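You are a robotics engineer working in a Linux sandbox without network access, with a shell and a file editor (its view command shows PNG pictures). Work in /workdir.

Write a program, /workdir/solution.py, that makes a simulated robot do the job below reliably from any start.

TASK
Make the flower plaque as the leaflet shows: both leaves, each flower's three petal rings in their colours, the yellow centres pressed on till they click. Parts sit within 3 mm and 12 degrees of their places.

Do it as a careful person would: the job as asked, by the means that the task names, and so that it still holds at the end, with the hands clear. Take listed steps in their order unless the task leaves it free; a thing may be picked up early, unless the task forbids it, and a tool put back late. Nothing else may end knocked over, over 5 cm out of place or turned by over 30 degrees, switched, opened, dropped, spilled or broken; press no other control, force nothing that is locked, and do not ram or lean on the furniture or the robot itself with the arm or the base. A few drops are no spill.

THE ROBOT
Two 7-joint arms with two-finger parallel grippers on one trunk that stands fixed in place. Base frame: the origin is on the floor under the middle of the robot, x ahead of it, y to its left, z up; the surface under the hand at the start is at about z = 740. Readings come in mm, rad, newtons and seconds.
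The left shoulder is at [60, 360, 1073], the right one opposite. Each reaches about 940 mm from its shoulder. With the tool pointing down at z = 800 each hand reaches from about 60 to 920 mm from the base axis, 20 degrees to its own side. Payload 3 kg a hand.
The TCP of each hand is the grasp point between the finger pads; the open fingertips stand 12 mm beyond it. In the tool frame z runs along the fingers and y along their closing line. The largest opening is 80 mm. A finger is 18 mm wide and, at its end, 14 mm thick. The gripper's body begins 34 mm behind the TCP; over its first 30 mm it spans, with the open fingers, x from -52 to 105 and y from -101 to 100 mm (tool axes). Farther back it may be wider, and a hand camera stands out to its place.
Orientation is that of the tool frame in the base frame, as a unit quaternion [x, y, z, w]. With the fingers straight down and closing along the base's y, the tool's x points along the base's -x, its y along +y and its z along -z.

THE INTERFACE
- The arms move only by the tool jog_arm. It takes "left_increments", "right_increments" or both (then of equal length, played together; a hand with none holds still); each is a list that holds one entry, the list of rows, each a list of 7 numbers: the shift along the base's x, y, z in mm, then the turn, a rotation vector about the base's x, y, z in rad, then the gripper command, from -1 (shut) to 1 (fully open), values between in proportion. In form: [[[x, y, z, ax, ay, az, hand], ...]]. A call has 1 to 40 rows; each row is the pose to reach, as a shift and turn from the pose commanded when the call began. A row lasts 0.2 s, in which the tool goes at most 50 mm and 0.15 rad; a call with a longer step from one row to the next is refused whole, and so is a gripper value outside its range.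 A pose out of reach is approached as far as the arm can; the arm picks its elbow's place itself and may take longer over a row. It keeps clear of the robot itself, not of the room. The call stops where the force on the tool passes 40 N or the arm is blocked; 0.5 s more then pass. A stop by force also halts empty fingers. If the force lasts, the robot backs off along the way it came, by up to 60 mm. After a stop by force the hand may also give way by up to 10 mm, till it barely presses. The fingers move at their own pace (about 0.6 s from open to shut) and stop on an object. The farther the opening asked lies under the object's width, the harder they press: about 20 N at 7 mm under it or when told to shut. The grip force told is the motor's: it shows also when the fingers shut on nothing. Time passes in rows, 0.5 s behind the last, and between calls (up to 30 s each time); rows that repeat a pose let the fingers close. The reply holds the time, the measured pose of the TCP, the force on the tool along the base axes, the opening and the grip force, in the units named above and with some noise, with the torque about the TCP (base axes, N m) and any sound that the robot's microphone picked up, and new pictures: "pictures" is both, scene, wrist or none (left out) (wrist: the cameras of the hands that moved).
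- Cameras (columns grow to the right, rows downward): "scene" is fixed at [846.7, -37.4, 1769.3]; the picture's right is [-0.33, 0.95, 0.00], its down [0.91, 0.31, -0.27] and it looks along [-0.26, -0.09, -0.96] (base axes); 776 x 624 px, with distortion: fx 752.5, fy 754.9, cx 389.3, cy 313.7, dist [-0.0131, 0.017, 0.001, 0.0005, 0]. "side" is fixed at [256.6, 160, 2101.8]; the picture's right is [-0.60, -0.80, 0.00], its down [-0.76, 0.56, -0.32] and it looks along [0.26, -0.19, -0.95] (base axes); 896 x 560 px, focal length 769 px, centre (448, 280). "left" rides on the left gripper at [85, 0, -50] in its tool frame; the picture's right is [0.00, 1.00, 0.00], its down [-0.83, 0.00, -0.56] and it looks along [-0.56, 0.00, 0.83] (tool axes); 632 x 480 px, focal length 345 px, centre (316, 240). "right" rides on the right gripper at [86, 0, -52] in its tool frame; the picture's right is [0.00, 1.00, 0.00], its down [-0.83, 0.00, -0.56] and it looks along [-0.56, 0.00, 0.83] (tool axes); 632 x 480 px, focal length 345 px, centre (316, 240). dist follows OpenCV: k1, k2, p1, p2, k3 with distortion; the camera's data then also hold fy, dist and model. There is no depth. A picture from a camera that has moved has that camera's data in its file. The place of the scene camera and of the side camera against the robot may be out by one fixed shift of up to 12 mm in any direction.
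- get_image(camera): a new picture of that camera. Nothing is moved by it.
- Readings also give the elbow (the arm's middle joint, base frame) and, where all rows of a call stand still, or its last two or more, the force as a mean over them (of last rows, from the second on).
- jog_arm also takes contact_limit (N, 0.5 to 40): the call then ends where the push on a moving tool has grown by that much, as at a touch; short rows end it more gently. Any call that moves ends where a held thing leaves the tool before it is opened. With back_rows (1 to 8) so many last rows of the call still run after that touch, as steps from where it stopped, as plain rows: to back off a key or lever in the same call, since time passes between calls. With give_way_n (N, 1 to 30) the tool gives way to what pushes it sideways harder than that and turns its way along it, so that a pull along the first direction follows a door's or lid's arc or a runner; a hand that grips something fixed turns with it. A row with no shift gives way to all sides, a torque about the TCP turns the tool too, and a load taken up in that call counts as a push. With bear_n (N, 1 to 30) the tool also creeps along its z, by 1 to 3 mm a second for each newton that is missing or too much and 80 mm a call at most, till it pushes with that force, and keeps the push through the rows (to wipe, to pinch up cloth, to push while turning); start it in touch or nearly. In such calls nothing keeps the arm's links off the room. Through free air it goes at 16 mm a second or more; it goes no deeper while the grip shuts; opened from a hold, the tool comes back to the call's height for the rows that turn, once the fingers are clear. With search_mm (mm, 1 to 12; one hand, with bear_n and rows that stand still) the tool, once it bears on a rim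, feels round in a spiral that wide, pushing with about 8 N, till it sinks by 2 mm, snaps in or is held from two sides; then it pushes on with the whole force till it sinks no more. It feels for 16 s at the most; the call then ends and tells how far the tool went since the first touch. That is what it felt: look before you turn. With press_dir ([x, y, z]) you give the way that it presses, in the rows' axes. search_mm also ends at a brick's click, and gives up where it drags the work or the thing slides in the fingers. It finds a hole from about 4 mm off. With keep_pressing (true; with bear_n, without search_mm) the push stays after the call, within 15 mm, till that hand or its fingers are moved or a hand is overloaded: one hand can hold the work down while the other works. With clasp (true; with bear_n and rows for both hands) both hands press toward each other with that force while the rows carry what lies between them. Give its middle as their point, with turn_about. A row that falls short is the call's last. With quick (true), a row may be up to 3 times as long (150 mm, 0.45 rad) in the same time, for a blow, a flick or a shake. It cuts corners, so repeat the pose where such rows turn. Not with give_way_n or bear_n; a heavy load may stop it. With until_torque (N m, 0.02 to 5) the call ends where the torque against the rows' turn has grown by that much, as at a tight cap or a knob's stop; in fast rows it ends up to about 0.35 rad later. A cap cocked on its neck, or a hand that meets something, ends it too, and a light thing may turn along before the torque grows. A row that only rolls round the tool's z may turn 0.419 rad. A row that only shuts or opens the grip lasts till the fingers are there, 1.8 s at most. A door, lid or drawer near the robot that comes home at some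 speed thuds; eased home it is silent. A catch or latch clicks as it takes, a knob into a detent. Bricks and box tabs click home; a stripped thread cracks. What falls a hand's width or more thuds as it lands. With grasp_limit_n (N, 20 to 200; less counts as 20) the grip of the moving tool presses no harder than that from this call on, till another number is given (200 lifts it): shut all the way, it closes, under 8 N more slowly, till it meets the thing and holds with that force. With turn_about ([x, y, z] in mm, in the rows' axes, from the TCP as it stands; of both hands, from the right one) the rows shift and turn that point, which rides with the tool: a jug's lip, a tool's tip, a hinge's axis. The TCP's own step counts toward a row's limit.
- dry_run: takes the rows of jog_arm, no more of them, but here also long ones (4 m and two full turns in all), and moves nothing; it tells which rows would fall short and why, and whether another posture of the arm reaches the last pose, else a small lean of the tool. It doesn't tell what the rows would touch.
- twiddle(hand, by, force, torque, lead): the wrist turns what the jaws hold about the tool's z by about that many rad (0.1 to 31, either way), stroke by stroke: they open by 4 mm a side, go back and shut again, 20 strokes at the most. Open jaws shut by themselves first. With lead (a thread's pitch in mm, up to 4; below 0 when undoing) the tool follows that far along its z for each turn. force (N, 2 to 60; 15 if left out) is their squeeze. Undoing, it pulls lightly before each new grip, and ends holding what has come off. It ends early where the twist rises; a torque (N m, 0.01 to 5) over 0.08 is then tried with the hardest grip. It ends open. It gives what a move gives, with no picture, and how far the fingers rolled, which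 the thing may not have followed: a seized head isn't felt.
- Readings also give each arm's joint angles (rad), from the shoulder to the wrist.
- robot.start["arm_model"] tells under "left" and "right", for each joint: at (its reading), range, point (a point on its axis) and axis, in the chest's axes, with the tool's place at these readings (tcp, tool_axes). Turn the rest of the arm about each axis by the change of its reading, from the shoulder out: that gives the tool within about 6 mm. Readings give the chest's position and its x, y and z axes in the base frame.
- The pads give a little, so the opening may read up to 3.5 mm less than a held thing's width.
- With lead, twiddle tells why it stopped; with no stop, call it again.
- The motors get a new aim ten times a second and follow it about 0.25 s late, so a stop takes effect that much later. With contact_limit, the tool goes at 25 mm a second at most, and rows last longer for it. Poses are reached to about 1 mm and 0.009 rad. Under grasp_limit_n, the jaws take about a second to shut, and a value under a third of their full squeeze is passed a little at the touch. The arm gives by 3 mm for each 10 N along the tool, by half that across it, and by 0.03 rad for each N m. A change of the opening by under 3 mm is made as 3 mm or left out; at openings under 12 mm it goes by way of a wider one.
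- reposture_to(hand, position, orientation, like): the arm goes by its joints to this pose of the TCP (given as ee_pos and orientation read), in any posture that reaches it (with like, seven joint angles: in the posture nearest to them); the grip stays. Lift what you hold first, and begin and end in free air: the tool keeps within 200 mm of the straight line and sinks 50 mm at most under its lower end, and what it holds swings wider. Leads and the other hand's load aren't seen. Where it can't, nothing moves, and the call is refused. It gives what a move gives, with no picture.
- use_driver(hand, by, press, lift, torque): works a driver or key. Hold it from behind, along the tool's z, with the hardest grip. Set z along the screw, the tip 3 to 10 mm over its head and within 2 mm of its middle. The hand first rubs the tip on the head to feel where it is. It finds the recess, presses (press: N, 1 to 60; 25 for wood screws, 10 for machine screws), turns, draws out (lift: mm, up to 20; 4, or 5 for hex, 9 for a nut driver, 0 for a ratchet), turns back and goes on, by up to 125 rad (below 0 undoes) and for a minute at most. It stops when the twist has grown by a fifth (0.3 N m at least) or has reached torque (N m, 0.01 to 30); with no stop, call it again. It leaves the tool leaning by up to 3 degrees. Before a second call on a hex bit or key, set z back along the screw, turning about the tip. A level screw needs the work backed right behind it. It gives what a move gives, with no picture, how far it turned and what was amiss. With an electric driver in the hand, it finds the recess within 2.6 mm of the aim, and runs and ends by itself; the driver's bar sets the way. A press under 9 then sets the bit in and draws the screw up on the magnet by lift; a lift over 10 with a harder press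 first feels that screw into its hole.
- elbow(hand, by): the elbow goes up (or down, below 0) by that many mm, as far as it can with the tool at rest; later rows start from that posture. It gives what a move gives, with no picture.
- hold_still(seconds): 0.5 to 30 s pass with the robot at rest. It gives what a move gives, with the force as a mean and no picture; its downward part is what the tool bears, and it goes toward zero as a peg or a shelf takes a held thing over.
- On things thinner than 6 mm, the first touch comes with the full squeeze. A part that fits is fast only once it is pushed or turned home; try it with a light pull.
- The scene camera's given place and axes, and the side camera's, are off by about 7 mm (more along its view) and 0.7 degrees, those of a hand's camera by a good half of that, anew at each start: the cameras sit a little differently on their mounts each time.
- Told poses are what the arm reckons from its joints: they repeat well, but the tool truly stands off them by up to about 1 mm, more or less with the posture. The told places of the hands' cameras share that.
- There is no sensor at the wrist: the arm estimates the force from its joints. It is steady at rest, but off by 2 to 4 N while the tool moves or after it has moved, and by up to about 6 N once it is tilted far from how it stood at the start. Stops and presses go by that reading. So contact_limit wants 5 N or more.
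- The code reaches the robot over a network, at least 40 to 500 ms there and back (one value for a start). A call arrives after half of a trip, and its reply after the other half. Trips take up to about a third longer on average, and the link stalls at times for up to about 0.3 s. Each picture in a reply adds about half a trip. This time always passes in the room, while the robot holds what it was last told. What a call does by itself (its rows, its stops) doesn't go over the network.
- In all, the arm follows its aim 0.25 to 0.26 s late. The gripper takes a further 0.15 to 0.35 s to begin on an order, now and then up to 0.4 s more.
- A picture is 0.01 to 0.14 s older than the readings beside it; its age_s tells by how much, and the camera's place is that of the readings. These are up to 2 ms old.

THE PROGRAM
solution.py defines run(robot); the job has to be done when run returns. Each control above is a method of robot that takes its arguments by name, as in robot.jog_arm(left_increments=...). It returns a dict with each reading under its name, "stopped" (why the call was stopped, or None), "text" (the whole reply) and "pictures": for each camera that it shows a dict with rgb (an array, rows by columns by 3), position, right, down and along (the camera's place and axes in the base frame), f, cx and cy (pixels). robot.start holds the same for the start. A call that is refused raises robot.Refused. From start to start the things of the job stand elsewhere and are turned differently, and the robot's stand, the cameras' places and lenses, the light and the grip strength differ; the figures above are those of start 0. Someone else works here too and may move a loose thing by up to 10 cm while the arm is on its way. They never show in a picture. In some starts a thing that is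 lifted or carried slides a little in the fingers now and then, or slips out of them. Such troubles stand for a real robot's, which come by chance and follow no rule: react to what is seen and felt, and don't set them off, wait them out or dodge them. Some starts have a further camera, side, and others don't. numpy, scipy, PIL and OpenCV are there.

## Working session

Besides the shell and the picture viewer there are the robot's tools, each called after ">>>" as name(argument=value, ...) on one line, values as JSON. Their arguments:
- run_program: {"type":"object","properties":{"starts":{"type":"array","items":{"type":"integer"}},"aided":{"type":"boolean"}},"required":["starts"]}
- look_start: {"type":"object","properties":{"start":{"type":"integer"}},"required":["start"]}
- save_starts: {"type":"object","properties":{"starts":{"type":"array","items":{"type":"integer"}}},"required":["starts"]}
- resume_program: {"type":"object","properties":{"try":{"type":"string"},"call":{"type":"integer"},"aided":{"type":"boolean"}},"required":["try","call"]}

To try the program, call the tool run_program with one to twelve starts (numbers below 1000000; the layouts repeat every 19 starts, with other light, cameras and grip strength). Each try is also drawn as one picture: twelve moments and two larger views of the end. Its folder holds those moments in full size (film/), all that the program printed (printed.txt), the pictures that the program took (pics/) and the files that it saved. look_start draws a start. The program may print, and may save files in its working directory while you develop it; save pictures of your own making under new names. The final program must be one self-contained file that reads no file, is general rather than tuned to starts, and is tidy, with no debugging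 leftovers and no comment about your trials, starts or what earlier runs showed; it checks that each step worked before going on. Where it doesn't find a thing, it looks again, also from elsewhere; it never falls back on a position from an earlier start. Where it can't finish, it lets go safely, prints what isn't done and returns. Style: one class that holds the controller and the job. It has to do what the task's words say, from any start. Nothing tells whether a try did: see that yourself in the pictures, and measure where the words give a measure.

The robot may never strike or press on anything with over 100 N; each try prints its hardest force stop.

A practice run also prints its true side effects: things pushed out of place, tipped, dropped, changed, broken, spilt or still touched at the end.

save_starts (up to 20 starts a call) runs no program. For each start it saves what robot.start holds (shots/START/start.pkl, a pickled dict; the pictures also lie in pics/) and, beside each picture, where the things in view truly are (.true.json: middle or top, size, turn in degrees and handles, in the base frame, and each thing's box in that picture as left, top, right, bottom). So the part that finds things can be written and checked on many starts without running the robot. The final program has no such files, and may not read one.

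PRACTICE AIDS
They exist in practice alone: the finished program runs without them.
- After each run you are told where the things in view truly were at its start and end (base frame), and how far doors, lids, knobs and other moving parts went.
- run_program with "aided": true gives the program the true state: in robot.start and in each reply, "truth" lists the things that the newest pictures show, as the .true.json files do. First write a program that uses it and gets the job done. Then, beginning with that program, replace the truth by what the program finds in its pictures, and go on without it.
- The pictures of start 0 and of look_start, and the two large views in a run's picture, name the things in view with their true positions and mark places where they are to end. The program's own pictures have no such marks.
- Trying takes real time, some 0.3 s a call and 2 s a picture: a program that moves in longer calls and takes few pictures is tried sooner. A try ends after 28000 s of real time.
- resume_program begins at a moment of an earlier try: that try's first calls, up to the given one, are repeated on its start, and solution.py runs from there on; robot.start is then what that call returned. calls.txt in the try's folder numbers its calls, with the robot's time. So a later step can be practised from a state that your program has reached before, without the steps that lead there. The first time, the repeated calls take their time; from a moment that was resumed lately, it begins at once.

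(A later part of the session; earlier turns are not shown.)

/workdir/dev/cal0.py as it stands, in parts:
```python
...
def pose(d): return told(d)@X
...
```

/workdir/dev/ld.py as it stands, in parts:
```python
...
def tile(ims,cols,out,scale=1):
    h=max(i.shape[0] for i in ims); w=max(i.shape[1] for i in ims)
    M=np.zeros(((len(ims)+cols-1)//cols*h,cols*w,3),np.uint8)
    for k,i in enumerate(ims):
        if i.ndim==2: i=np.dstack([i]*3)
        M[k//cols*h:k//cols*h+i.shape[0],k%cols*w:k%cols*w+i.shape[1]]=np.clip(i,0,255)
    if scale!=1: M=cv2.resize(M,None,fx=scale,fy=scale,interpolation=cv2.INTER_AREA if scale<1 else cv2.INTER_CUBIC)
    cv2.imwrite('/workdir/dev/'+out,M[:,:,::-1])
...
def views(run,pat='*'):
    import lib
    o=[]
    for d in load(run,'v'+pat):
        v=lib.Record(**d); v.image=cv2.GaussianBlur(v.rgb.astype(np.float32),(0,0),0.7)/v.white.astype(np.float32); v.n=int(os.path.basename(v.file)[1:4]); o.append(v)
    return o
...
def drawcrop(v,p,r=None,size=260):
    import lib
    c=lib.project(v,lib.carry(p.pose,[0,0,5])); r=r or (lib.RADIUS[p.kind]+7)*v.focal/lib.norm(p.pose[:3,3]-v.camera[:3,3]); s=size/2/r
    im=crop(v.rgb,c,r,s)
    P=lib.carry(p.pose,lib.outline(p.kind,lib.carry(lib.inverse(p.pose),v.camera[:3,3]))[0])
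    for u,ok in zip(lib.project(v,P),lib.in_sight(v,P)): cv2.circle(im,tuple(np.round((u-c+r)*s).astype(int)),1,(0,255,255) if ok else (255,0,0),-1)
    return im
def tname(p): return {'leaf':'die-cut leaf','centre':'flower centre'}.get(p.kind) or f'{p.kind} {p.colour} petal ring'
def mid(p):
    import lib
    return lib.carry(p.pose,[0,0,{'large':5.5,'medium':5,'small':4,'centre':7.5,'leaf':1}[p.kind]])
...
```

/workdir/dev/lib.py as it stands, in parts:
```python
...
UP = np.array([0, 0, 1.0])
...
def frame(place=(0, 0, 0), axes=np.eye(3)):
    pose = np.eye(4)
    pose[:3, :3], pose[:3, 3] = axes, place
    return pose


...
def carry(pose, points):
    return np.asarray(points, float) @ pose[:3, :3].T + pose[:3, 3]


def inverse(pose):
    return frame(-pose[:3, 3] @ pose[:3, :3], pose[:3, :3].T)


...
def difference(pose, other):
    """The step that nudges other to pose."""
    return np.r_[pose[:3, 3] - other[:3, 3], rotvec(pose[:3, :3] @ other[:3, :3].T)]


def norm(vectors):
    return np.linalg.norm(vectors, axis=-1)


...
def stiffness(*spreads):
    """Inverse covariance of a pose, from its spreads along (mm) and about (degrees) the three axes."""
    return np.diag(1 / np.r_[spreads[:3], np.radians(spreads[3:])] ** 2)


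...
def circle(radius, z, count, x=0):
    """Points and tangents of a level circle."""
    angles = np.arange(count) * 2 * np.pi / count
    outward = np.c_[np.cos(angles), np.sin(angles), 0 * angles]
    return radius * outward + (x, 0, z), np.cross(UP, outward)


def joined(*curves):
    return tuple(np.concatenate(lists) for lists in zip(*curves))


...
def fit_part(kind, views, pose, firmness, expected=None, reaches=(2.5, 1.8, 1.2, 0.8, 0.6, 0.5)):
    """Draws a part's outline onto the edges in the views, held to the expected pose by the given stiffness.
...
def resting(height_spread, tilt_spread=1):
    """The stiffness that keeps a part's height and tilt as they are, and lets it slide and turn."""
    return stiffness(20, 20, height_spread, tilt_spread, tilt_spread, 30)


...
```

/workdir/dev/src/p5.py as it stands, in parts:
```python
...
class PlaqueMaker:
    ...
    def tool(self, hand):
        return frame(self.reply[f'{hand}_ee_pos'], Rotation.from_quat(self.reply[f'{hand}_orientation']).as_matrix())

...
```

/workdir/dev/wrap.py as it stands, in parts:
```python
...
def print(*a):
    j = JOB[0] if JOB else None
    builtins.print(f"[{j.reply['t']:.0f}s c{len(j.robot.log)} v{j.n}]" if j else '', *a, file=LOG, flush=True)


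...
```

```bash
cd /workdir/runs/009_start10; cat log.txt | cut -c1-230
```

```text
[32s c9 v8] calib right [ 85.71   5.02 -54.75] [0.89 1.   1.1 ] [ 663.15 -129.85  759.11] -90.07921988124532
[56s c15 v12] calib left [ 88.05  -3.   -49.07] [0.91 1.   1.09] [ 663.15 -129.85  759.11] -90.07921988124532
[100s c24 v20]   survey medium cream [573.57 102.87 751.81] yaw 47.9 tilt 0.2 m 0.94 nv 1
[100s c24 v20]   survey centre None [552.7  157.98 754.02] yaw 0.1 tilt 0.4 m 0.82 nv 1
[100s c24 v20]   survey large cream [745.61 143.57 751.98] yaw 50.9 tilt 0.4 m 0.89 nv 1
[100s c24 v20]   survey small cream [ 591.56 -401.98  749.95] yaw 21.8 tilt 1.1 m 0.91 nv 1
[100s c24 v20]   survey centre None [ 522.18 -418.99  746.04] yaw 0.1 tilt 0.3 m 0.89 nv 1
[100s c24 v20]   survey large pink [ 545.03 -307.4   750.89] yaw 36.1 tilt 0.5 m 0.92 nv 1
[100s c24 v20]   survey medium purple [557.99 -42.98 750.73] yaw 23.8 tilt 2.0 m 0.94 nv 1
[100s c24 v20]   survey centre None [ 567.77 -198.82  754.  ] yaw -0.1 tilt 0.1 m 0.77 nv 1
[100s c24 v20]   survey small pink [702.97  57.22 749.04] yaw 15.7 tilt 1.9 m 0.88 nv 1
[100s c24 v20]   survey large purple [798.99  58.66 751.8 ] yaw 43.7 tilt 0.2 m 0.91 nv 1
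[100s c24 v20]   survey leaf None [767.56 -75.   754.29] yaw -86.6 tilt 2.4 m 0.91 nv 1
[100s c24 v20]   survey small purple [ 803.88 -281.38  747.7 ] yaw 11.2 tilt 3.5 m 0.83 nv 1
[100s c24 v20]   survey medium pink [ 704.73 -343.9   751.54] yaw 32.0 tilt 0.4 m 0.92 nv 1
[100s c24 v20]   survey leaf None [ 767.77 -184.21  754.19] yaw -94.3 tilt 1.5 m 0.92 nv 1
[100s c24 v20] == leaf 1
[104s c25 v21]   inspect leaf None [767.89 -74.56 756.11] yaw -87.0 tilt 0.0 m 0.94 nv 1
[104s c25 v21]   grasp right cost 2.3 direct True room 7.0 jaws 44 lean 0 rel 0 wrist -154 spare 8
[124s c31 v22]   picked 26.9 17.0
[130s c32 v23]   hold [ 0.11  0.05 -0.03  0.06 -2.3   0.21] m 0.80 [ 0.59  0.08 -1.07  0.31  0.22  0.3 ] m 0.85 26.9
[130s c32 v23]   plaque [-0.06  0.14  0.25  0.1   0.02 -0.02]
[134s c34 v23]   left 2.1 gap 1.5 None
[139s c37 v24] leaf 1: 0.6 mm and 1.4 degrees off its place, match 0.85
[139s c37 v24] == leaf 2
[142s c38 v25]   inspect leaf None [ 767.96 -184.7   756.11] yaw -94.2 tilt 0.0 m 0.94 nv 1
[142s c38 v25]   grasp right cost 0.1 direct True room 6.8 jaws 44 lean 0 rel 0 wrist 27 spare 68
[154s c43 v26]   picked 26.9 17.1
[161s c45 v27]   hold [ 0.26 -0.    0.04  0.01  2.45  0.29] m 0.50 [ 3.58  0.04 -0.49 -0.16 -0.42  0.08] m 0.92 26.9
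[161s c45 v27]   plaque [-0.97  0.45  0.2  -0.02  0.01  0.38]
[165s c47 v27]   left 2.7 gap 2.4 None
[170s c50 v28] leaf 2: 0.9 mm and 0.8 degrees off its place, match 0.87
[170s c50 v28] == the large pink ring
[179s c52 v30]   inspect large pink [ 545.   -306.89  752.75] yaw 36.1 tilt 0.0 m 0.94 nv 2
[179s c52 v30]   grasp right cost 0.1 direct True room 6.5 jaws 68 lean 0 rel 0 wrist -15 spare 147
[191s c57 v31]   picked 51.1 29.4
[194s c58 v32]   hold [-0.01  0.04  0.   -0.01  0.   -0.02] m 0.92 [-0.04  0.04  0.02 -0.02 -0.02 -0.02] m 0.92 51.1
[194s c58 v32]   plaque [-0.44  0.47  0.1   0.01 -0.03  0.36]
[201s c60 v32]   left 0.5 gap 0.8 None
[206s c63 v33] the large pink ring: 0.3 mm and 0.1 degrees off its place, match 0.95
[206s c63 v33] == the large cream ring
[211s c64 v34]   inspect large cream [745.02 143.26 752.61] yaw 50.9 tilt 0.0 m 0.96 nv 1
[211s c64 v34]   grasp left cost 3.1 direct False room 6.4 jaws 68 lean 0 rel 0 wrist 53 spare 81
[232s c71 v35]   picked 51.1 35.2
[232s c71 v35]   set down at [633.41  60.19 747.81] tilt 0 lean 0
[245s c77 v36]   inspect large cream [633.69  60.67 752.61] yaw 40.1 tilt 0.0 m 0.97 nv 1
[245s c77 v36]   grasp right cost 1.1 direct True room 6.3 jaws 68 lean 0 rel 0 wrist -41 spare 88
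[263s c83 v37]   picked 51.1 27.4
[266s c84 v38]   hold [-0.44 -0.1  -0.09  0.41 -0.22 -0.08] m 0.95 [-0.1  -0.09 -0.36  0.43 -0.04 -0.06] m 0.95 51.1
[266s c84 v38]   plaque [-0.08  0.59  0.27  0.02 -0.04  0.38]
[268s c86 v38]     ! stopped in row 8 (right hand): the force on the tool changed by as much as was asked; the commanded pose now l [] [680.8, -135.4, 793.5] [-0.3, -0.2, -1.1] 51.1
[274s c87 v38]   left 1.4 gap 0.8 None
[279s c90 v39] the large cream ring: 0.4 mm and 0.2 degrees off its place, match 0.92
[279s c90 v39] == the large purple ring
[285s c91 v40]   inspect large purple [799.05  58.23 752.61] yaw 43.6 tilt 0.0 m 0.98 nv 1
[285s c91 v40]   grasp left cost 4.0 direct False room 3.2 jaws 68 lean 8 rel 8 wrist 51 spare 27
[307s c98 v41]   picked 51.1 28.4
[307s c98 v41]   set down at [633.41  60.19 747.81] tilt 0 lean 8
[320s c104 v42]   inspect large purple [633.44  60.72 752.61] yaw 40.0 tilt 0.0 m 0.97 nv 1
[320s c104 v42]   grasp right cost 1.1 direct True room 6.3 jaws 68 lean 0 rel 0 wrist -41 spare 88
[338s c110 v43]   picked 51.1 28.5
[341s c111 v44]   hold [-0.3  -0.12 -0.08  1.   -1.09  0.06] m 0.87 [ 0.47 -0.13 -0.72  1.2  -0.14  0.02] m 0.90 51.1
[341s c111 v44]   plaque [ 0.12  0.72  0.12 -0.06 -0.02  0.33]
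[347s c113 v44]   left 1.3 gap 0.8 None
[352s c116 v45] the large purple ring: 0.2 mm and 0.2 degrees off its place, match 0.96
[352s c116 v45] == the medium cream ring
[357s c117 v46]   inspect medium cream [573.75 101.79 752.26] yaw 48.0 tilt 0.0 m 0.97 nv 1
[357s c117 v46]   grasp right cost 0.1 direct True room 5.7 jaws 57 lean 0 rel 0 wrist 21 spare 108
[369s c122 v47]   picked 39.8 34.5
[372s c123 v48]   hold [-0.68  0.12 -0.1  -0.66 -0.46  0.06] m 0.92 [-0.32  0.16 -0.39 -0.86 -0.34 -0.03] m 0.93 39.8
[372s c123 v48]   plaque [-0.52  0.58  0.11  0.1  -0.09  0.39]
[377s c125 v48]   left 1.7 gap 1.1 None
[383s c128 v49] the medium cream ring: 0.5 mm and 0.3 degrees off its place, match 0.92
[383s c128 v49] == the medium purple ring
[386s c129 v50]   inspect medium purple [558.04 -42.7  752.26] yaw 23.7 tilt 0.0 m 0.96 nv 1
[386s c129 v50]   grasp right cost 0.2 direct True room 5.7 jaws 57 lean 0 rel 0 wrist -54 spare 108
[398s c134 v51]   picked 40.2 28.3
[401s c135 v52]   hold [-0.33 -0.18 -0.04  0.92 -1.86 -0.16] m 0.80 [ 0.08 -0.22 -0.49  1.63  0.05 -0.02] m 0.92 40.2
[401s c135 v52]   plaque [-0.05  0.42 -0.02  0.02 -0.05  0.46]
[406s c137 v52]   left 2.7 gap 2.7 None
[411s c140 v53] the medium purple ring: 0.3 mm and 0.3 degrees off its place, match 0.91
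[411s c140 v53] == the medium pink ring
[415s c141 v54]   inspect medium pink [ 705.37 -343.66  752.26] yaw 31.8 tilt 0.0 m 0.97 nv 1
[415s c141 v54]   grasp right cost 0.1 direct True room 5.7 jaws 57 lean 0 rel 0 wrist -75 spare 87
[427s c146 v55]   picked 39.8 34.7
[430s c147 v56]   hold [-0.32 -0.09 -0.05  0.6  -0.29 -0.04] m 0.91 [-0.07 -0.09 -0.25  0.77 -0.19  0.05] m 0.92 39.8
[430s c147 v56]   plaque [ 0.12  0.54  0.52  0.11 -0.08  0.37]
[436s c149 v56]   left 1.0 gap 0.8 None
[441s c152 v57] the medium pink ring: 0.2 mm and 0.4 degrees off its place, match 0.91
[441s c152 v57] == the small purple ring
[450s c154 v59]   inspect small purple [ 804.05 -280.75  751.26] yaw 11.7 tilt 0.0 m 0.92 nv 1
[450s c154 v59]   grasp right cost 0.6 direct True room 3.7 jaws 47 lean 0 rel 0 wrist -39 spare 51
[465s c159 v60]   picked 29.6 34.9
[468s c160 v61]   hold [ 0.   -0.04 -0.   -0.06 -2.08 -0.07] m 0.81 [-0.76 -0.04  0.46 -0.37 -2.98 -0.07] m 0.82 29.6
[468s c160 v61]   plaque [-0.45  0.64 -0.02  0.21  0.01  0.47]
[473s c162 v61]   left 2.8 gap 2.9 None
[478s c165 v62] the small purple ring: 0.5 mm and 1.1 degrees off its place, match 0.91
[478s c165 v62] == the small pink ring
[481s c166 v63]   inspect small pink [703.89  56.52 751.26] yaw 15.4 tilt 0.0 m 0.95 nv 1
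[481s c166 v63]   grasp right cost 0.1 direct True room 3.7 jaws 47 lean 0 rel 0 wrist -63 spare 32
[493s c171 v64]   picked 30.0 28.5
[496s c172 v65]   hold [-0.55 -0.12 -0.08  0.85 -0.02  0.05] m 0.87 [-0.12 -0.1  -0.42  1.44  0.34  0.51] m 0.89 30.0
[496s c172 v65]   plaque [-0.52  0.44  0.05  0.07 -0.05  0.42]
[501s c174 v65]   left 3.7 gap 3.0 None
[506s c177 v66] the small pink ring: 0.7 mm and 0.2 degrees off its place, match 0.95
[506s c177 v66] == the small cream ring
[510s c178 v67]   inspect small cream [ 591.21 -401.8   751.26] yaw 21.9 tilt 0.0 m 0.95 nv 1
[510s c178 v67]   grasp right cost 0.0 direct True room 3.7 jaws 47 lean 0 rel 0 wrist -19 spare 143
[521s c183 v68]   picked 30.0 29.0
[521s c184 v68]     ! stopped in row 8 (right hand): the held thing left the tool; the commanded pose is now the measured one [] [649.5, -209.7, 804.7] [-0.7, 0.8, 0.4] 21.8
[523s c184 v68] the small cream ring: the right arm was stopped on its way: stopped in row 8 (right hand): the held thing left the tool; the commanded pose is now the measured one
[546s c191 v72]   inspect small cream [ 637.66 -200.07  776.14] yaw 50.7 tilt 7.1 m 0.92 nv 2
[546s c191 v72]   grasp right cost 0.6 direct True room 3.4 jaws 47 lean 7 rel 0 wrist -10 spare 152
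[560s c196 v73]   picked 30.0 28.7
[562s c197 v74]   hold [-1.64 -0.12 -0.25  0.7  -2.55 -0.31] m 0.84 [ 0.53 -0.13 -1.93  1.4  -1.77 -0.17] m 0.90 30.0
[562s c197 v74]   plaque [-1.3   1.47  0.34  0.05 -0.05  0.16]
[567s c199 v74]   left 2.5 gap 2.4 None
[572s c202 v75] the small cream ring: 0.7 mm and 0.3 degrees off its place, match 0.95
[572s c202 v75] == centre 1
[575s c203 v76]   inspect centre None [ 567.89 -199.05  754.31] yaw -0.1 tilt 0.0 m 0.85 nv 1
[575s c203 v76]   grasp right cost 0.1 direct True room 6.5 jaws 28 lean 0 rel 0 wrist -18 spare 144
[587s c208 v77]   picked 13.3 34.5
[590s c209 v78]   hold [-0.49  0.03 -0.04 -0.1   0.47  0.  ] m 0.80 [-2.58 -0.09  1.08 -0.13 -1.23 -0.03] m 0.94 13.3
[590s c209 v78]   plaque [-1.82  0.72  0.01  0.04  0.01  0.16]
[592s c211 v78]     ! stopped in row 5 (right hand): the force on the tool changed by as much as was asked; the commanded pose now l [] [647.0, -64.9, 799.4] [-1.4, -1.7, 0.9] 13.3
[594s c211 v78]   left 5.5 gap 0.0 stopped in row 5 (right hand): the force on the tool changed by as much as was asked; the commanded pose now lies on the row's line, as far along as the tool got
[596s c212 v79]   hold [-0.07 -0.05 -0.    0.12 -0.25  0.03] m 0.91 [-0.33 -0.08  0.16  0.23 -0.39  0.07] m 0.91 13.3
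[596s c212 v79]   plaque [-1.68  0.57  0.19  0.1  -0.02  0.22]
[598s c214 v79]     ! stopped in row 7 (right hand): the force on the tool changed by as much as was asked; the commanded pose now l [] [646.1, -64.5, 799.5] [-2.0, 2.2, 0.9] 13.3
[600s c214 v79]   left 5.4 gap 0.0 stopped in row 7 (right hand): the force on the tool changed by as much as was asked; the commanded pose now lies on the row's line, as far along as the tool got
[602s c215 v80]   hold [-0.02 -0.02  0.01  0.12 -0.13  0.03] m 0.92 [-0.28 -0.05  0.21  0.22 -0.14  0.07] m 0.92 13.3
[602s c215 v80]   plaque [-1.62  0.75  0.03  0.17 -0.05  0.19]
[604s c217 v80]     ! stopped in row 6 (right hand): the force on the tool changed by as much as was asked; the commanded pose now l [] [646.4, -65.4, 799.5] [-1.8, 0.7, 0.6] 13.3
[606s c217 v80]   left 5.5 gap 0.0 stopped in row 6 (right hand): the force on the tool changed by as much as was asked; the commanded pose now lies on the row's line, as far along as the tool got
[608s c218 v81]   hold [ 0.04 -0.01  0.01  0.03  0.13  0.01] m 0.91 [ 0.01 -0.03  0.07  0.11  0.35  0.03] m 0.92 13.3
[608s c218 v81]   plaque [-1.62  0.69  0.07  0.07 -0.12  0.21]
[610s c220 v81]     ! stopped in row 7 (right hand): the force on the tool changed by as much as was asked; the commanded pose now l [] [647.0, -63.6, 797.7] [-0.6, 2.2, 0.9] 13.3
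[614s c221 v81]   left 1.0 gap 0.0 None
[614s c222 v81]     ! stopped in row 9 (right hand): the force on the tool changed by as much as was asked; the commanded pose now l ['heard: snap'] [647.0, -63.5, 792.5] [-0.6, 1.1, 2.2] 13.3
[624s c226 v81] == centre 2
[633s c228 v83]   inspect centre None [552.69 157.11 754.31] yaw -1.0 tilt 0.0 m 0.83 nv 1
[633s c228 v83]   grasp right cost 0.0 direct True room 6.5 jaws 28 lean 0 rel 0 wrist -107 spare 55
[644s c233 v84]   picked 12.9 35.3
[648s c234 v85]   hold [-0.17  0.09  0.01  0.08  0.1   0.  ] m 0.73 [-3.44 -0.07  2.02 -0.23 -1.46 -0.06] m 0.94 12.9
[648s c234 v85]   plaque [-2.06  0.38  0.07  0.08  0.12  0.31]
[650s c236 v85]     ! stopped in row 6 (right hand): the force on the tool changed by as much as was asked; the commanded pose now l [] [678.1, -133.9, 800.2] [-0.1, 1.2, 0.0] 12.9
[652s c236 v85]   left 5.1 gap 0.0 stopped in row 6 (right hand): the force on the tool changed by as much as was asked; the commanded pose now lies on the row's line, as far along as the tool got
[654s c237 v86]   hold [-0.03 -0.05 -0.    0.13 -0.12  0.03] m 0.95 [-0.09 -0.06  0.02  0.2  -0.22  0.07] m 0.95 12.9
[654s c237 v86]   plaque [-2.06  0.16  0.25  0.04  0.07  0.34]
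[656s c239 v86]     ! stopped in row 7 (right hand): the force on the tool changed by as much as was asked; the commanded pose now l [] [677.8, -134.1, 800.2] [-0.3, -0.5, -1.3] 12.9
[658s c240 v86]     ! stopped in row 4 (right hand): the force on the tool changed by as much as was asked; the commanded pose now l [] [676.7, -133.9, 800.2] [-0.5, 0.7, -0.4] 12.9
[660s c240 v86]   left 5.0 gap 0.0 stopped in row 4 (right hand): the force on the tool changed by as much as was asked; the commanded pose now lies on the row's line, as far along as the tool got
[662s c241 v87]   hold [-0.03 -0.01  0.    0.09 -0.08  0.02] m 0.93 [-0.13 -0.05  0.08  0.24 -0.1   0.08] m 0.94 12.9
[662s c241 v87]   plaque [-1.87  0.21  0.28  0.05  0.11  0.34]
[664s c243 v87]     ! stopped in row 6 (right hand): the force on the tool changed by as much as was asked; the commanded pose now l [] [677.1, -133.6, 800.0] [-2.8, 2.6, -0.7] 12.9
[666s c244 v87]     ! stopped in row 4 (right hand): the force on the tool changed by as much as was asked; the commanded pose now l [] [677.9, -133.2, 800.4] [-0.6, 1.7, -1.1] 12.9
[668s c244 v87]   left 5.1 gap 0.0 stopped in row 4 (right hand): the force on the tool changed by as much as was asked; the commanded pose now lies on the row's line, as far along as the tool got
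[670s c245 v88]   hold [-0.02 -0.02  0.    0.08 -0.09  0.02] m 0.94 [-0.06 -0.04  0.02  0.13 -0.21  0.05] m 0.94 12.9
[670s c245 v88]   plaque [-1.92  0.24  0.13  0.04 -0.01  0.31]
[672s c247 v88]     ! stopped in row 6 (right hand): the force on the tool changed by as much as was asked; the commanded pose now l [] [679.5, -135.0, 798.8] [-2.7, 0.8, 1.3] 12.9
[676s c248 v88]   left 0.4 gap 0.0 None
[676s c249 v88]     !  ['heard: snap'] [678.1, -134.2, 793.3] [-2.8, 0.0, 8.3] 12.9
[686s c253 v88] == centre 3
[690s c254 v89]   inspect centre None [ 522.1  -418.62  746.31] yaw 0.9 tilt 0.0 m 0.82 nv 1
[690s c254 v89]   grasp right cost 0.4 direct True room 6.5 jaws 28 lean 0 rel 0 wrist -37 spare 125
[703s c259 v90]   picked 12.9 35.3
[706s c260 v91]   hold [-0.    0.08  0.02 -0.    0.03  0.  ] m 0.81 [-2.64 -0.07  1.63 -0.09 -1.17 -0.02] m 0.92 12.9
[706s c260 v91]   plaque [-3.39  1.54  0.18  0.01 -0.02  1.24]
[708s c262 v91]     ! stopped in row 6 (right hand): the force on the tool changed by as much as was asked; the commanded pose now l [] [645.1, -209.6, 799.4] [-0.1, 4.0, 1.4] 12.9
[710s c262 v91]   left 5.4 gap 0.0 stopped in row 6 (right hand): the force on the tool changed by as much as was asked; the commanded pose now lies on the row's line, as far along as the tool got
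[712s c263 v92]   hold [-0.04 -0.02  0.    0.05 -0.12  0.01] m 0.92 [-0.34 -0.05  0.22  0.09 -0.19  0.02] m 0.92 12.9
[712s c263 v92]   plaque [-3.1   1.74  0.43  0.04  0.02  1.17]
[714s c265 v92]     ! stopped in row 5 (right hand): the force on the tool changed by as much as was asked; the commanded pose now l [] [645.1, -209.7, 799.5] [-0.2, -0.4, -1.6] 12.9
[716s c265 v92]   left 5.2 gap 0.0 stopped in row 5 (right hand): the force on the tool changed by as much as was asked; the commanded pose now lies on the row's line, as far along as the tool got
[718s c266 v93]   hold [-0.04 -0.    0.01  0.02 -0.14  0.  ] m 0.93 [-0.4  -0.03  0.29  0.03 -0.1   0.01] m 0.93 12.9
[718s c266 v93]   plaque [-3.43  1.52 -0.01  0.01  0.01  1.14]
[720s c268 v93]     ! stopped in row 6 (right hand): the force on the tool changed by as much as was asked; the commanded pose now l [] [645.0, -209.3, 799.3] [-2.1, -0.9, 1.2] 12.9
[722s c268 v93]   left 5.4 gap 0.0 stopped in row 6 (right hand): the force on the tool changed by as much as was asked; the commanded pose now lies on the row's line, as far along as the tool got
[724s c269 v94]   hold [-0.02 -0.02  0.01  0.06 -0.06  0.01] m 0.91 [-0.34 -0.05  0.27  0.1   0.04  0.02] m 0.91 12.9
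[724s c269 v94]   plaque [-3.28  1.34  0.33 -0.07 -0.06  1.17]
[728s c271 v94]   left 0.5 gap 0.0 None
[728s c272 v94]     !  ['heard: snap'] [647.1, -208.5, 792.5] [-1.9, 0.3, 10.1] 12.9
[738s c276 v94] The plaque is made.
```

View /workdir/runs/009_start10/film.png

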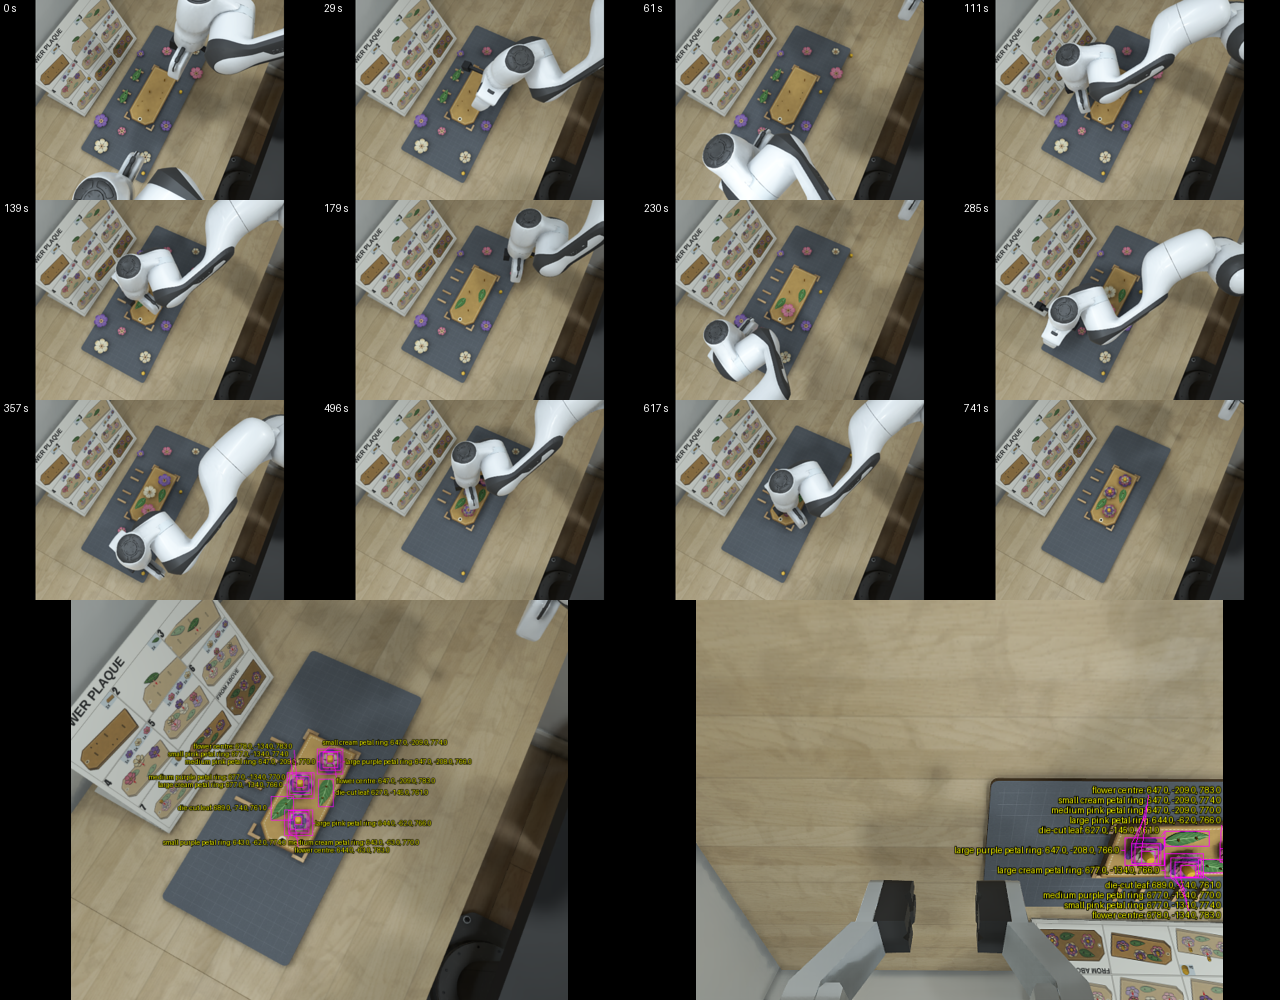

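```bash
cd /workdir/dev; cat > a1.py <<'E'
from ld import *; import lib; from lib import *
V=views('009')
ims=[]
for v in V:
    if v.who=='insert' and v.held:
        h=Record(**v.held); p=Record(kind=h.kind,colour=h.colour,pose=v.tool@h.pose)
        tr=[t for t in (v.truth['things'] if isinstance(v.truth,dict) else v.truth) if t['name']==tname(p)]
        t=min(tr,key=lambda t:norm(np.array(t['centre'])-mid(p)))
        print(v.n,v.tag,'inhand',carry(inverse(v.tool),mid(p)),'true',carry(inverse(v.tool),t['centre']),t['centre'],t.get('size'),t.get('turn'))
        if v.n in (23,27,52,61,65,74,78,85,91,79): ims+= [drawcrop(v,p,size=330)]
print(V[78].truth if 0 else t)
tile(ims,4,'a.png')
E
python a1.py
```

```text
22 leaf 1 inhand [-4.923 -0.    10.001] true [-4.785  0.092  9.035] [694.0, -76.0, 781.0] [64.0, 28.0, 2.0] None
26 leaf 2 inhand [5.078 0.    9.579] true [ 8.478 -0.547  8.176] [630.0, -142.0, 782.0] [64.0, 28.0, 2.0] None
31 the large pink ring inhand [ 0.074  0.    12.521] true [ 0.048 -0.617 12.199] [650.0, -64.0, 793.0] [56.0, 52.0, 11.0] None
37 the large cream ring inhand [ 0.054  0.    13.189] true [ 0.099  0.511 12.099] [681.0, -136.0, 794.0] [56.0, 52.0, 11.0] None
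43 the large purple ring inhand [-0.015  0.    12.889] true [ 0.431 -0.439 11.   ] [649.0, -210.0, 795.0] [56.0, 52.0, 11.0] None
47 the medium cream ring inhand [ 0.112  0.    13.089] true [-0.044 -0.298 11.4  ] [649.0, -64.0, 794.0] [44.0, 41.0, 10.0] None
51 the medium purple ring inhand [-0.007  0.    12.388] true [ 0.553  0.025 11.298] [681.0, -136.0, 793.0] [44.0, 41.0, 10.0] None
55 the medium pink ring inhand [-0.371  0.001 12.984] true [-0.095 -0.376 12.201] [649.0, -210.0, 793.0] [44.0, 41.0, 10.0] None
60 the small purple ring inhand [ 0.081 -0.001 11.486] true [ 0.24  -0.48  10.598] [649.0, -64.0, 794.0] [33.0, 31.0, 8.0] None
64 the small pink ring inhand [ 0.278 -0.001 11.598] true [-0.063 -0.183 10.499] [681.0, -136.0, 794.0] [33.0, 31.0, 8.0] None
73 the small cream ring inhand [-0.18   0.001 11.974] true [-0.159 -0.31   9.303] [649.0, -210.0, 796.0] [33.0, 31.0, 8.0] None
77 centre 1 inhand [ 0.394  0.001 11.189] true [ 0.068 -0.165  9.399] [649.0, -63.0, 803.0] [14.0, 14.0, 15.0] None
78 centre 1 inhand [-2.023 -0.106 12.272] true [-0.116 -0.261  9.9  ] [646.0, -65.0, 799.0] [14.0, 14.0, 15.0] None
79 centre 1 inhand [-2.061 -0.14  12.273] true [ 0.655  0.287 10.023] [646.0, -66.0, 799.0] [14.0, 14.0, 15.0] None
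80 centre 1 inhand [-2.066 -0.147 12.279] true [0.524 0.189 9.822] [645.0, -67.0, 799.0] [14.0, 14.0, 15.0] None
84 centre 2 inhand [ 0.568  0.001 11.289] true [-0.555 -0.132 10.401] [682.0, -137.0, 803.0] [14.0, 14.0, 15.0] None
85 centre 2 inhand [-2.678 -0.097 13.314] true [ 0.062  0.103 10.705] [676.0, -133.0, 799.0] [14.0, 14.0, 15.0] None
86 centre 2 inhand [-2.695 -0.131 13.312] true [-0.365  0.093 10.794] [678.0, -134.0, 799.0] [14.0, 14.0, 15.0] None
87 centre 2 inhand [-2.712 -0.134 13.313] true [-0.598  0.15  10.09 ] [677.0, -133.0, 800.0] [14.0, 14.0, 15.0] None
90 centre 3 inhand [ 0.029  0.    10.587] true [-0.771 -0.142  9.803] [650.0, -210.0, 802.0] [14.0, 14.0, 15.0] None
91 centre 3 inhand [-2.454 -0.079 12.217] true [0.232 0.13  9.905] [645.0, -209.0, 799.0] [14.0, 14.0, 15.0] None
92 centre 3 inhand [-2.482 -0.096 12.221] true [-0.468 -0.357  9.893] [646.0, -209.0, 799.0] [14.0, 14.0, 15.0] None
93 centre 3 inhand [-2.505 -0.099 12.227] true [-0.628  0.077 10.287] [644.0, -210.0, 799.0] [14.0, 14.0, 15.0] None
{'name': 'flower centre', 'centre': [644.0, -210.0, 799.0], 'size': [14.0, 14.0, 15.0], 'yaw': -51.0, 'tilt': 2, 'foot_top_z': [792.0, 807.0]}
```

View /workdir/dev/a.png

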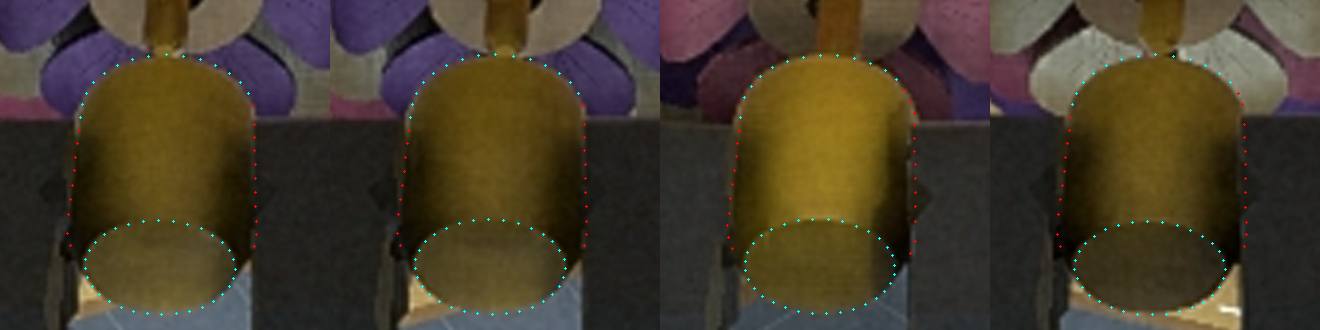

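```bash
cd /workdir/dev; cat > a2.py <<'E'
from ld import *; import lib; from lib import *
V=views('009')
P=dict(r=7.1,h=14.4,s=11.4,t=5.5)
def co(eye,tags=False):
    radius, height, shoulder, top_radius = P['r'],P['h'],P['s'],P['t']
    outward, tangents = circle(1, 0, 48)
    foot, waist, top = (outward * r + UP * z for r, z in ((radius, 0), (radius, shoulder), (top_radius, height)))
    wall_seen = ((eye - foot) * outward).sum(1) > 0
    chamfer_seen = ((eye - top) * (outward * (height - shoulder) + UP * (radius - top_radius))).sum(1) > 0
    curves = [(points[seen], tangents[seen]) for points, seen in (
        (foot, wall_seen | (eye[2] < 0)), (waist, wall_seen != chamfer_seen), (top, chamfer_seen | (eye[2] > height)))]
    if norm(eye[:2]) > 0.25 * norm(eye):
        for side in -1, 1:
            angle = np.arctan2(eye[1], eye[0]) + side * np.arccos(radius / norm(eye[:2]))
            line = np.outer(np.linspace(1, shoulder - 1, 8), UP) + radius * np.array([np.cos(angle), np.sin(angle), 0])
            curves.append((line, np.tile(UP, (8, 1))))
    return joined(*curves)
lib.centre_outline=co
S=[]
for v in V:
    if v.n in (77,84,90): S.append((v,v.tool@v.held['pose']))
    if v.n in (75,76,82,83,88,89):
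        for t in v.truth:
            if t['name']=='flower centre' and t['centre'][2]<760 and norm(np.array(t['centre'])-v.camera[:3,3])<190:
                S.append((v,frame(np.array(t['centre'])*[1,1,0]+[0,0,(748 if t['centre'][2]>750 else 740)-0.89])))
print([v.n for v,p in S])
def ev(show=False):
    ms=[]
    for v,p in S:
        if v.held:
            axes = np.kron(np.eye(2), v.tool[:3, :3]); st=axes@stiffness(0.5, 0.3, 0.15, 1, 2, 3)@axes.T
            f=fit_part('centre',[v],p,st,reaches=(1.2,.8,.6,.5))
            if show:
                g=fit_part('centre',[v],p,axes@stiffness(5, 0.3, 5, 3, 15, 10)@axes.T); print(v.n,difference(inverse(v.tool)@f.pose,v.held['pose'])*[1,1,1,57,57,57],f.match,difference(inverse(v.tool)@g.pose,v.held['pose'])*[1,1,1,57,57,57],g.match)
        else:
            f=fit_part('centre',[v],p,resting(.05,.1))
            if show: print(v.n,f.pose[:3,3]-p[:3,3],f.match,fit_part('centre',[v],p,resting(10,.1)).pose[:3,3]-p[:3,3])
        ms.append(f.match)
    return np.mean(ms)
ev(1)
for it in range(3):
    for k in P:
        c=P[k]; sc=[]
        ds=np.arange(-4,5)*(0.3 if k=='s' else 0.07)
        for d in ds: P[k]=c+d; sc.append(ev())
        P[k]=c+ds[np.argmax(np.convolve(np.pad(sc,1,'edge'),[1,2,1],'valid'))]; print(k,P[k],np.array(sc))
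ev(1)
ims=[drawcrop(v,fit_part('centre',[v],p,resting(.05,.1)),size=330) for v,p in S]
tile(ims,4,'a.png')
E
python a2.py
```

```text
[75, 76, 77, 82, 83, 84, 88, 89, 90]
75 [-0.106 -0.048 -0.001] 0.842988478140646 [ 0.223  0.524 -1.159]
76 [-0.12   0.05  -0.001] 0.8445361991873485 [ 0.816  0.895 -1.656]
77 [-0.556  0.015 -0.041 -0.098  0.302  0.001] 0.8006605538963504 [-2.828 -0.092  1.238 -0.18  -1.339 -0.049] 0.9379036441258831
82 [-0.293  0.115 -0.002] 0.8204673720168465 [ 1.746 -0.579 -2.134]
83 [-0.623  0.3   -0.002] 0.8419083552242914 [ 1.05  -0.27  -2.353]
84 [-0.211  0.093  0.014  0.001  0.041  0.   ] 0.7354482661389314 [-3.469 -0.09   2.049 -0.135 -1.438 -0.038] 0.939292742707858
88 [ 0.107  0.368 -0.001] 0.8168548992175579 [ 0.291 -0.438 -1.45 ]
89 [-0.178  0.31  -0.002] 0.8437683867481237 [ 1.376  0.204 -2.078]
90 [-0.073  0.078  0.028  0.01  -0.105 -0.   ] 0.8047596245360109 [-2.751 -0.049  1.711 -0.211 -1.18  -0.036] 0.9119129661441048
r 6.89 [0.837 0.839 0.837 0.83  0.817 0.803 0.785 0.766 0.747]
h 14.120000000000001 [0.883 0.873 0.863 0.852 0.839 0.828 0.812 0.801 0.786]
s 11.700000000000001 [0.871 0.871 0.874 0.879 0.883 0.885 0.879 0.865 0.844]
t 5.5 [0.821 0.849 0.873 0.884 0.885 0.874 0.853 0.824 0.787]
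r 6.89 [0.831 0.847 0.865 0.878 0.885 0.883 0.875 0.856 0.83 ]
h 13.840000000000002 [0.896 0.897 0.896 0.891 0.885 0.877 0.868 0.856 0.844]
s 11.4 [0.886 0.891 0.895 0.899 0.896 0.884 0.866 0.839 0.816]
t 5.5 [0.813 0.85  0.88  0.893 0.899 0.895 0.876 0.848 0.816]
r 7.029999999999999 [0.806 0.833 0.859 0.882 0.899 0.908 0.911 0.9   0.883]
h 13.770000000000001 [0.905 0.907 0.91  0.91  0.911 0.903 0.897 0.89  0.879]
s 10.8 [0.906 0.911 0.915 0.915 0.91  0.897 0.878 0.853 0.827]
t 5.5 [0.827 0.865 0.892 0.909 0.915 0.912 0.891 0.869 0.835]
75 [0.069 0.253 0.   ] 0.9004833680865004 [-0.012  0.111  0.303]
76 [0.213 0.356 0.   ] 0.9087476458558902 [0.093 0.247 0.236]
77 [-1.027 -0.036 -0.135 -0.095  1.037  0.017] 0.9251078226408039 [-0.814 -0.001 -0.495 -0.122  0.126  0.001] 0.9511827990723818
82 [ 0.273 -0.081 -0.   ] 0.9329166141533062 [ 0.288 -0.086 -0.017]
83 [-0.187  0.154 -0.001] 0.9465014852643616 [ 0.103  0.055 -0.439]
84 [-0.807  0.018 -0.072  0.02   0.573  0.002] 0.9290441466459192 [-1.33  -0.014  0.219  0.041  0.064 -0.   ] 0.9469524385991875
88 [ 0.204  0.023 -0.   ] 0.8777352070593327 [ 0.212 -0.018 -0.084]
89 [0.219 0.262 0.001] 0.8928002260219473 [-0.045  0.279  0.377]
90 [-0.536  0.048 -0.066 -0.087  0.711  0.01 ] 0.9224690161707455 [-0.665  0.027 -0.075 -0.057  0.26   0.006] 0.9237862387376451
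```

View /workdir/dev/a.png

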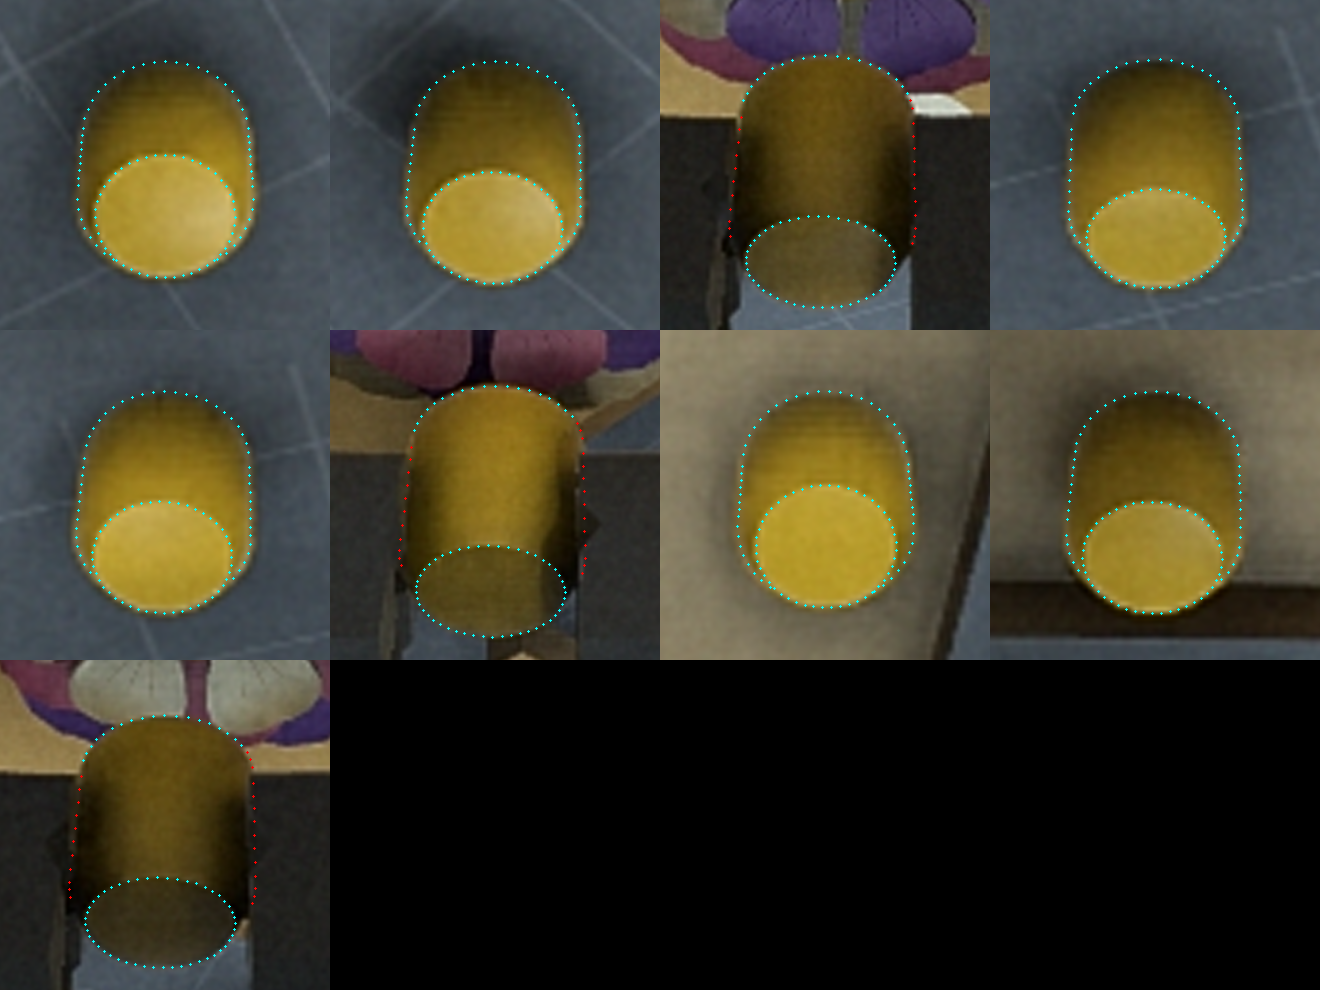

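```bash
cd /workdir/dev; sed -i "s/^P=dict.*/P=dict(r=7.03,h=14.4,s=11.4,t=5.5,z=0.6)/; s/((radius, 0), (radius, shoulder)/((radius, P['z']), (radius, shoulder)/; s/range(3):\$/range(2):/" a2.py; python a2.py
```

```text
[75, 76, 77, 82, 83, 84, 88, 89, 90]
75 [-0.099 -0.039 -0.   ] 0.8987199440200774 [-0.012  0.114 -0.326]
76 [-0.107  0.07  -0.001] 0.9026420848346798 [ 0.12   0.276 -0.441]
77 [-0.496 -0.003 -0.043 -0.044  0.445  0.004] 0.9438042036433734 [-0.865 -0.019  0.151 -0.064  0.046 -0.   ] 0.9511987571912854
82 [-0.273  0.107 -0.001] 0.9229396983789645 [ 0.339 -0.103 -0.696]
83 [-0.607  0.303 -0.002] 0.9264427086804892 [ 0.135  0.045 -1.109]
84 [-0.264  0.057  0.017  0.071 -0.058  0.001] 0.9117594203890873 [-1.419 -0.018  0.896  0.029 -0.012  0.   ] 0.9472004988660605
88 [ 0.141  0.358 -0.001] 0.8825529522751624 [ 0.218 -0.04  -0.738]
89 [-0.213  0.29  -0.   ] 0.9013196643322157 [-0.005  0.277 -0.302]
90 [ 0.002  0.086  0.028 -0.039  0.106  0.002] 0.9220365563782311 [-0.744  0.024  0.602 -0.061  0.204  0.005] 0.9248083621845554
r 7.03 [0.861 0.882 0.898 0.909 0.912 0.907 0.889 0.867 0.835]
h 14.120000000000001 [0.928 0.925 0.923 0.92  0.912 0.902 0.894 0.884 0.871]
s 11.4 [0.914 0.918 0.922 0.926 0.928 0.921 0.909 0.889 0.863]
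t 5.5 [0.851 0.887 0.912 0.925 0.928 0.921 0.898 0.871 0.837]
z 0.6699999999999999 [0.915 0.917 0.92  0.925 0.928 0.927 0.927 0.924 0.921]
r 7.1000000000000005 [0.841 0.868 0.893 0.913 0.927 0.929 0.92  0.902 0.875]
h 14.120000000000001 [0.912 0.92  0.927 0.928 0.929 0.927 0.925 0.919 0.914]
s 11.1 [0.922 0.926 0.929 0.931 0.929 0.918 0.902 0.882 0.856]
t 5.5 [0.854 0.89  0.913 0.928 0.931 0.924 0.907 0.876 0.84 ]
z 0.74 [0.92  0.924 0.925 0.929 0.931 0.933 0.931 0.929 0.926]
75 [-0.023  0.078 -0.   ] 0.9222964287031518 [ 0.046  0.197 -0.252]
76 [ 0.01  0.16 -0.  ] 0.9375239616939609 [ 0.037  0.186 -0.057]
77 [-0.524  0.005 -0.092 -0.101  1.096  0.018] 0.9380906213050304 [ 0.136  0.052 -0.688 -0.107  0.736  0.013] 0.948093039068382
82 [-0.099  0.04   0.   ] 0.957250565583115 [-0.132  0.052  0.036]
83 [-0.456  0.24  -0.001] 0.9515728262768497 [ 0.025  0.073 -0.719]
84 [-0.306  0.034 -0.031  0.092  0.626 -0.003] 0.9388924026885173 [-0.422  0.011  0.022  0.193  0.501 -0.017] 0.9390418198496517
88 [ 0.144  0.226 -0.   ] 0.9061751210411747 [ 0.204 -0.014 -0.459]
89 [-0.074  0.278  0.001] 0.9181416057309235 [-0.299  0.29   0.321]
90 [-0.084  0.036 -0.021  0.04   0.637 -0.005] 0.924622492685775 [ 0.391  0.081 -0.337  0.129  0.84  -0.026] 0.9293410209628971
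```

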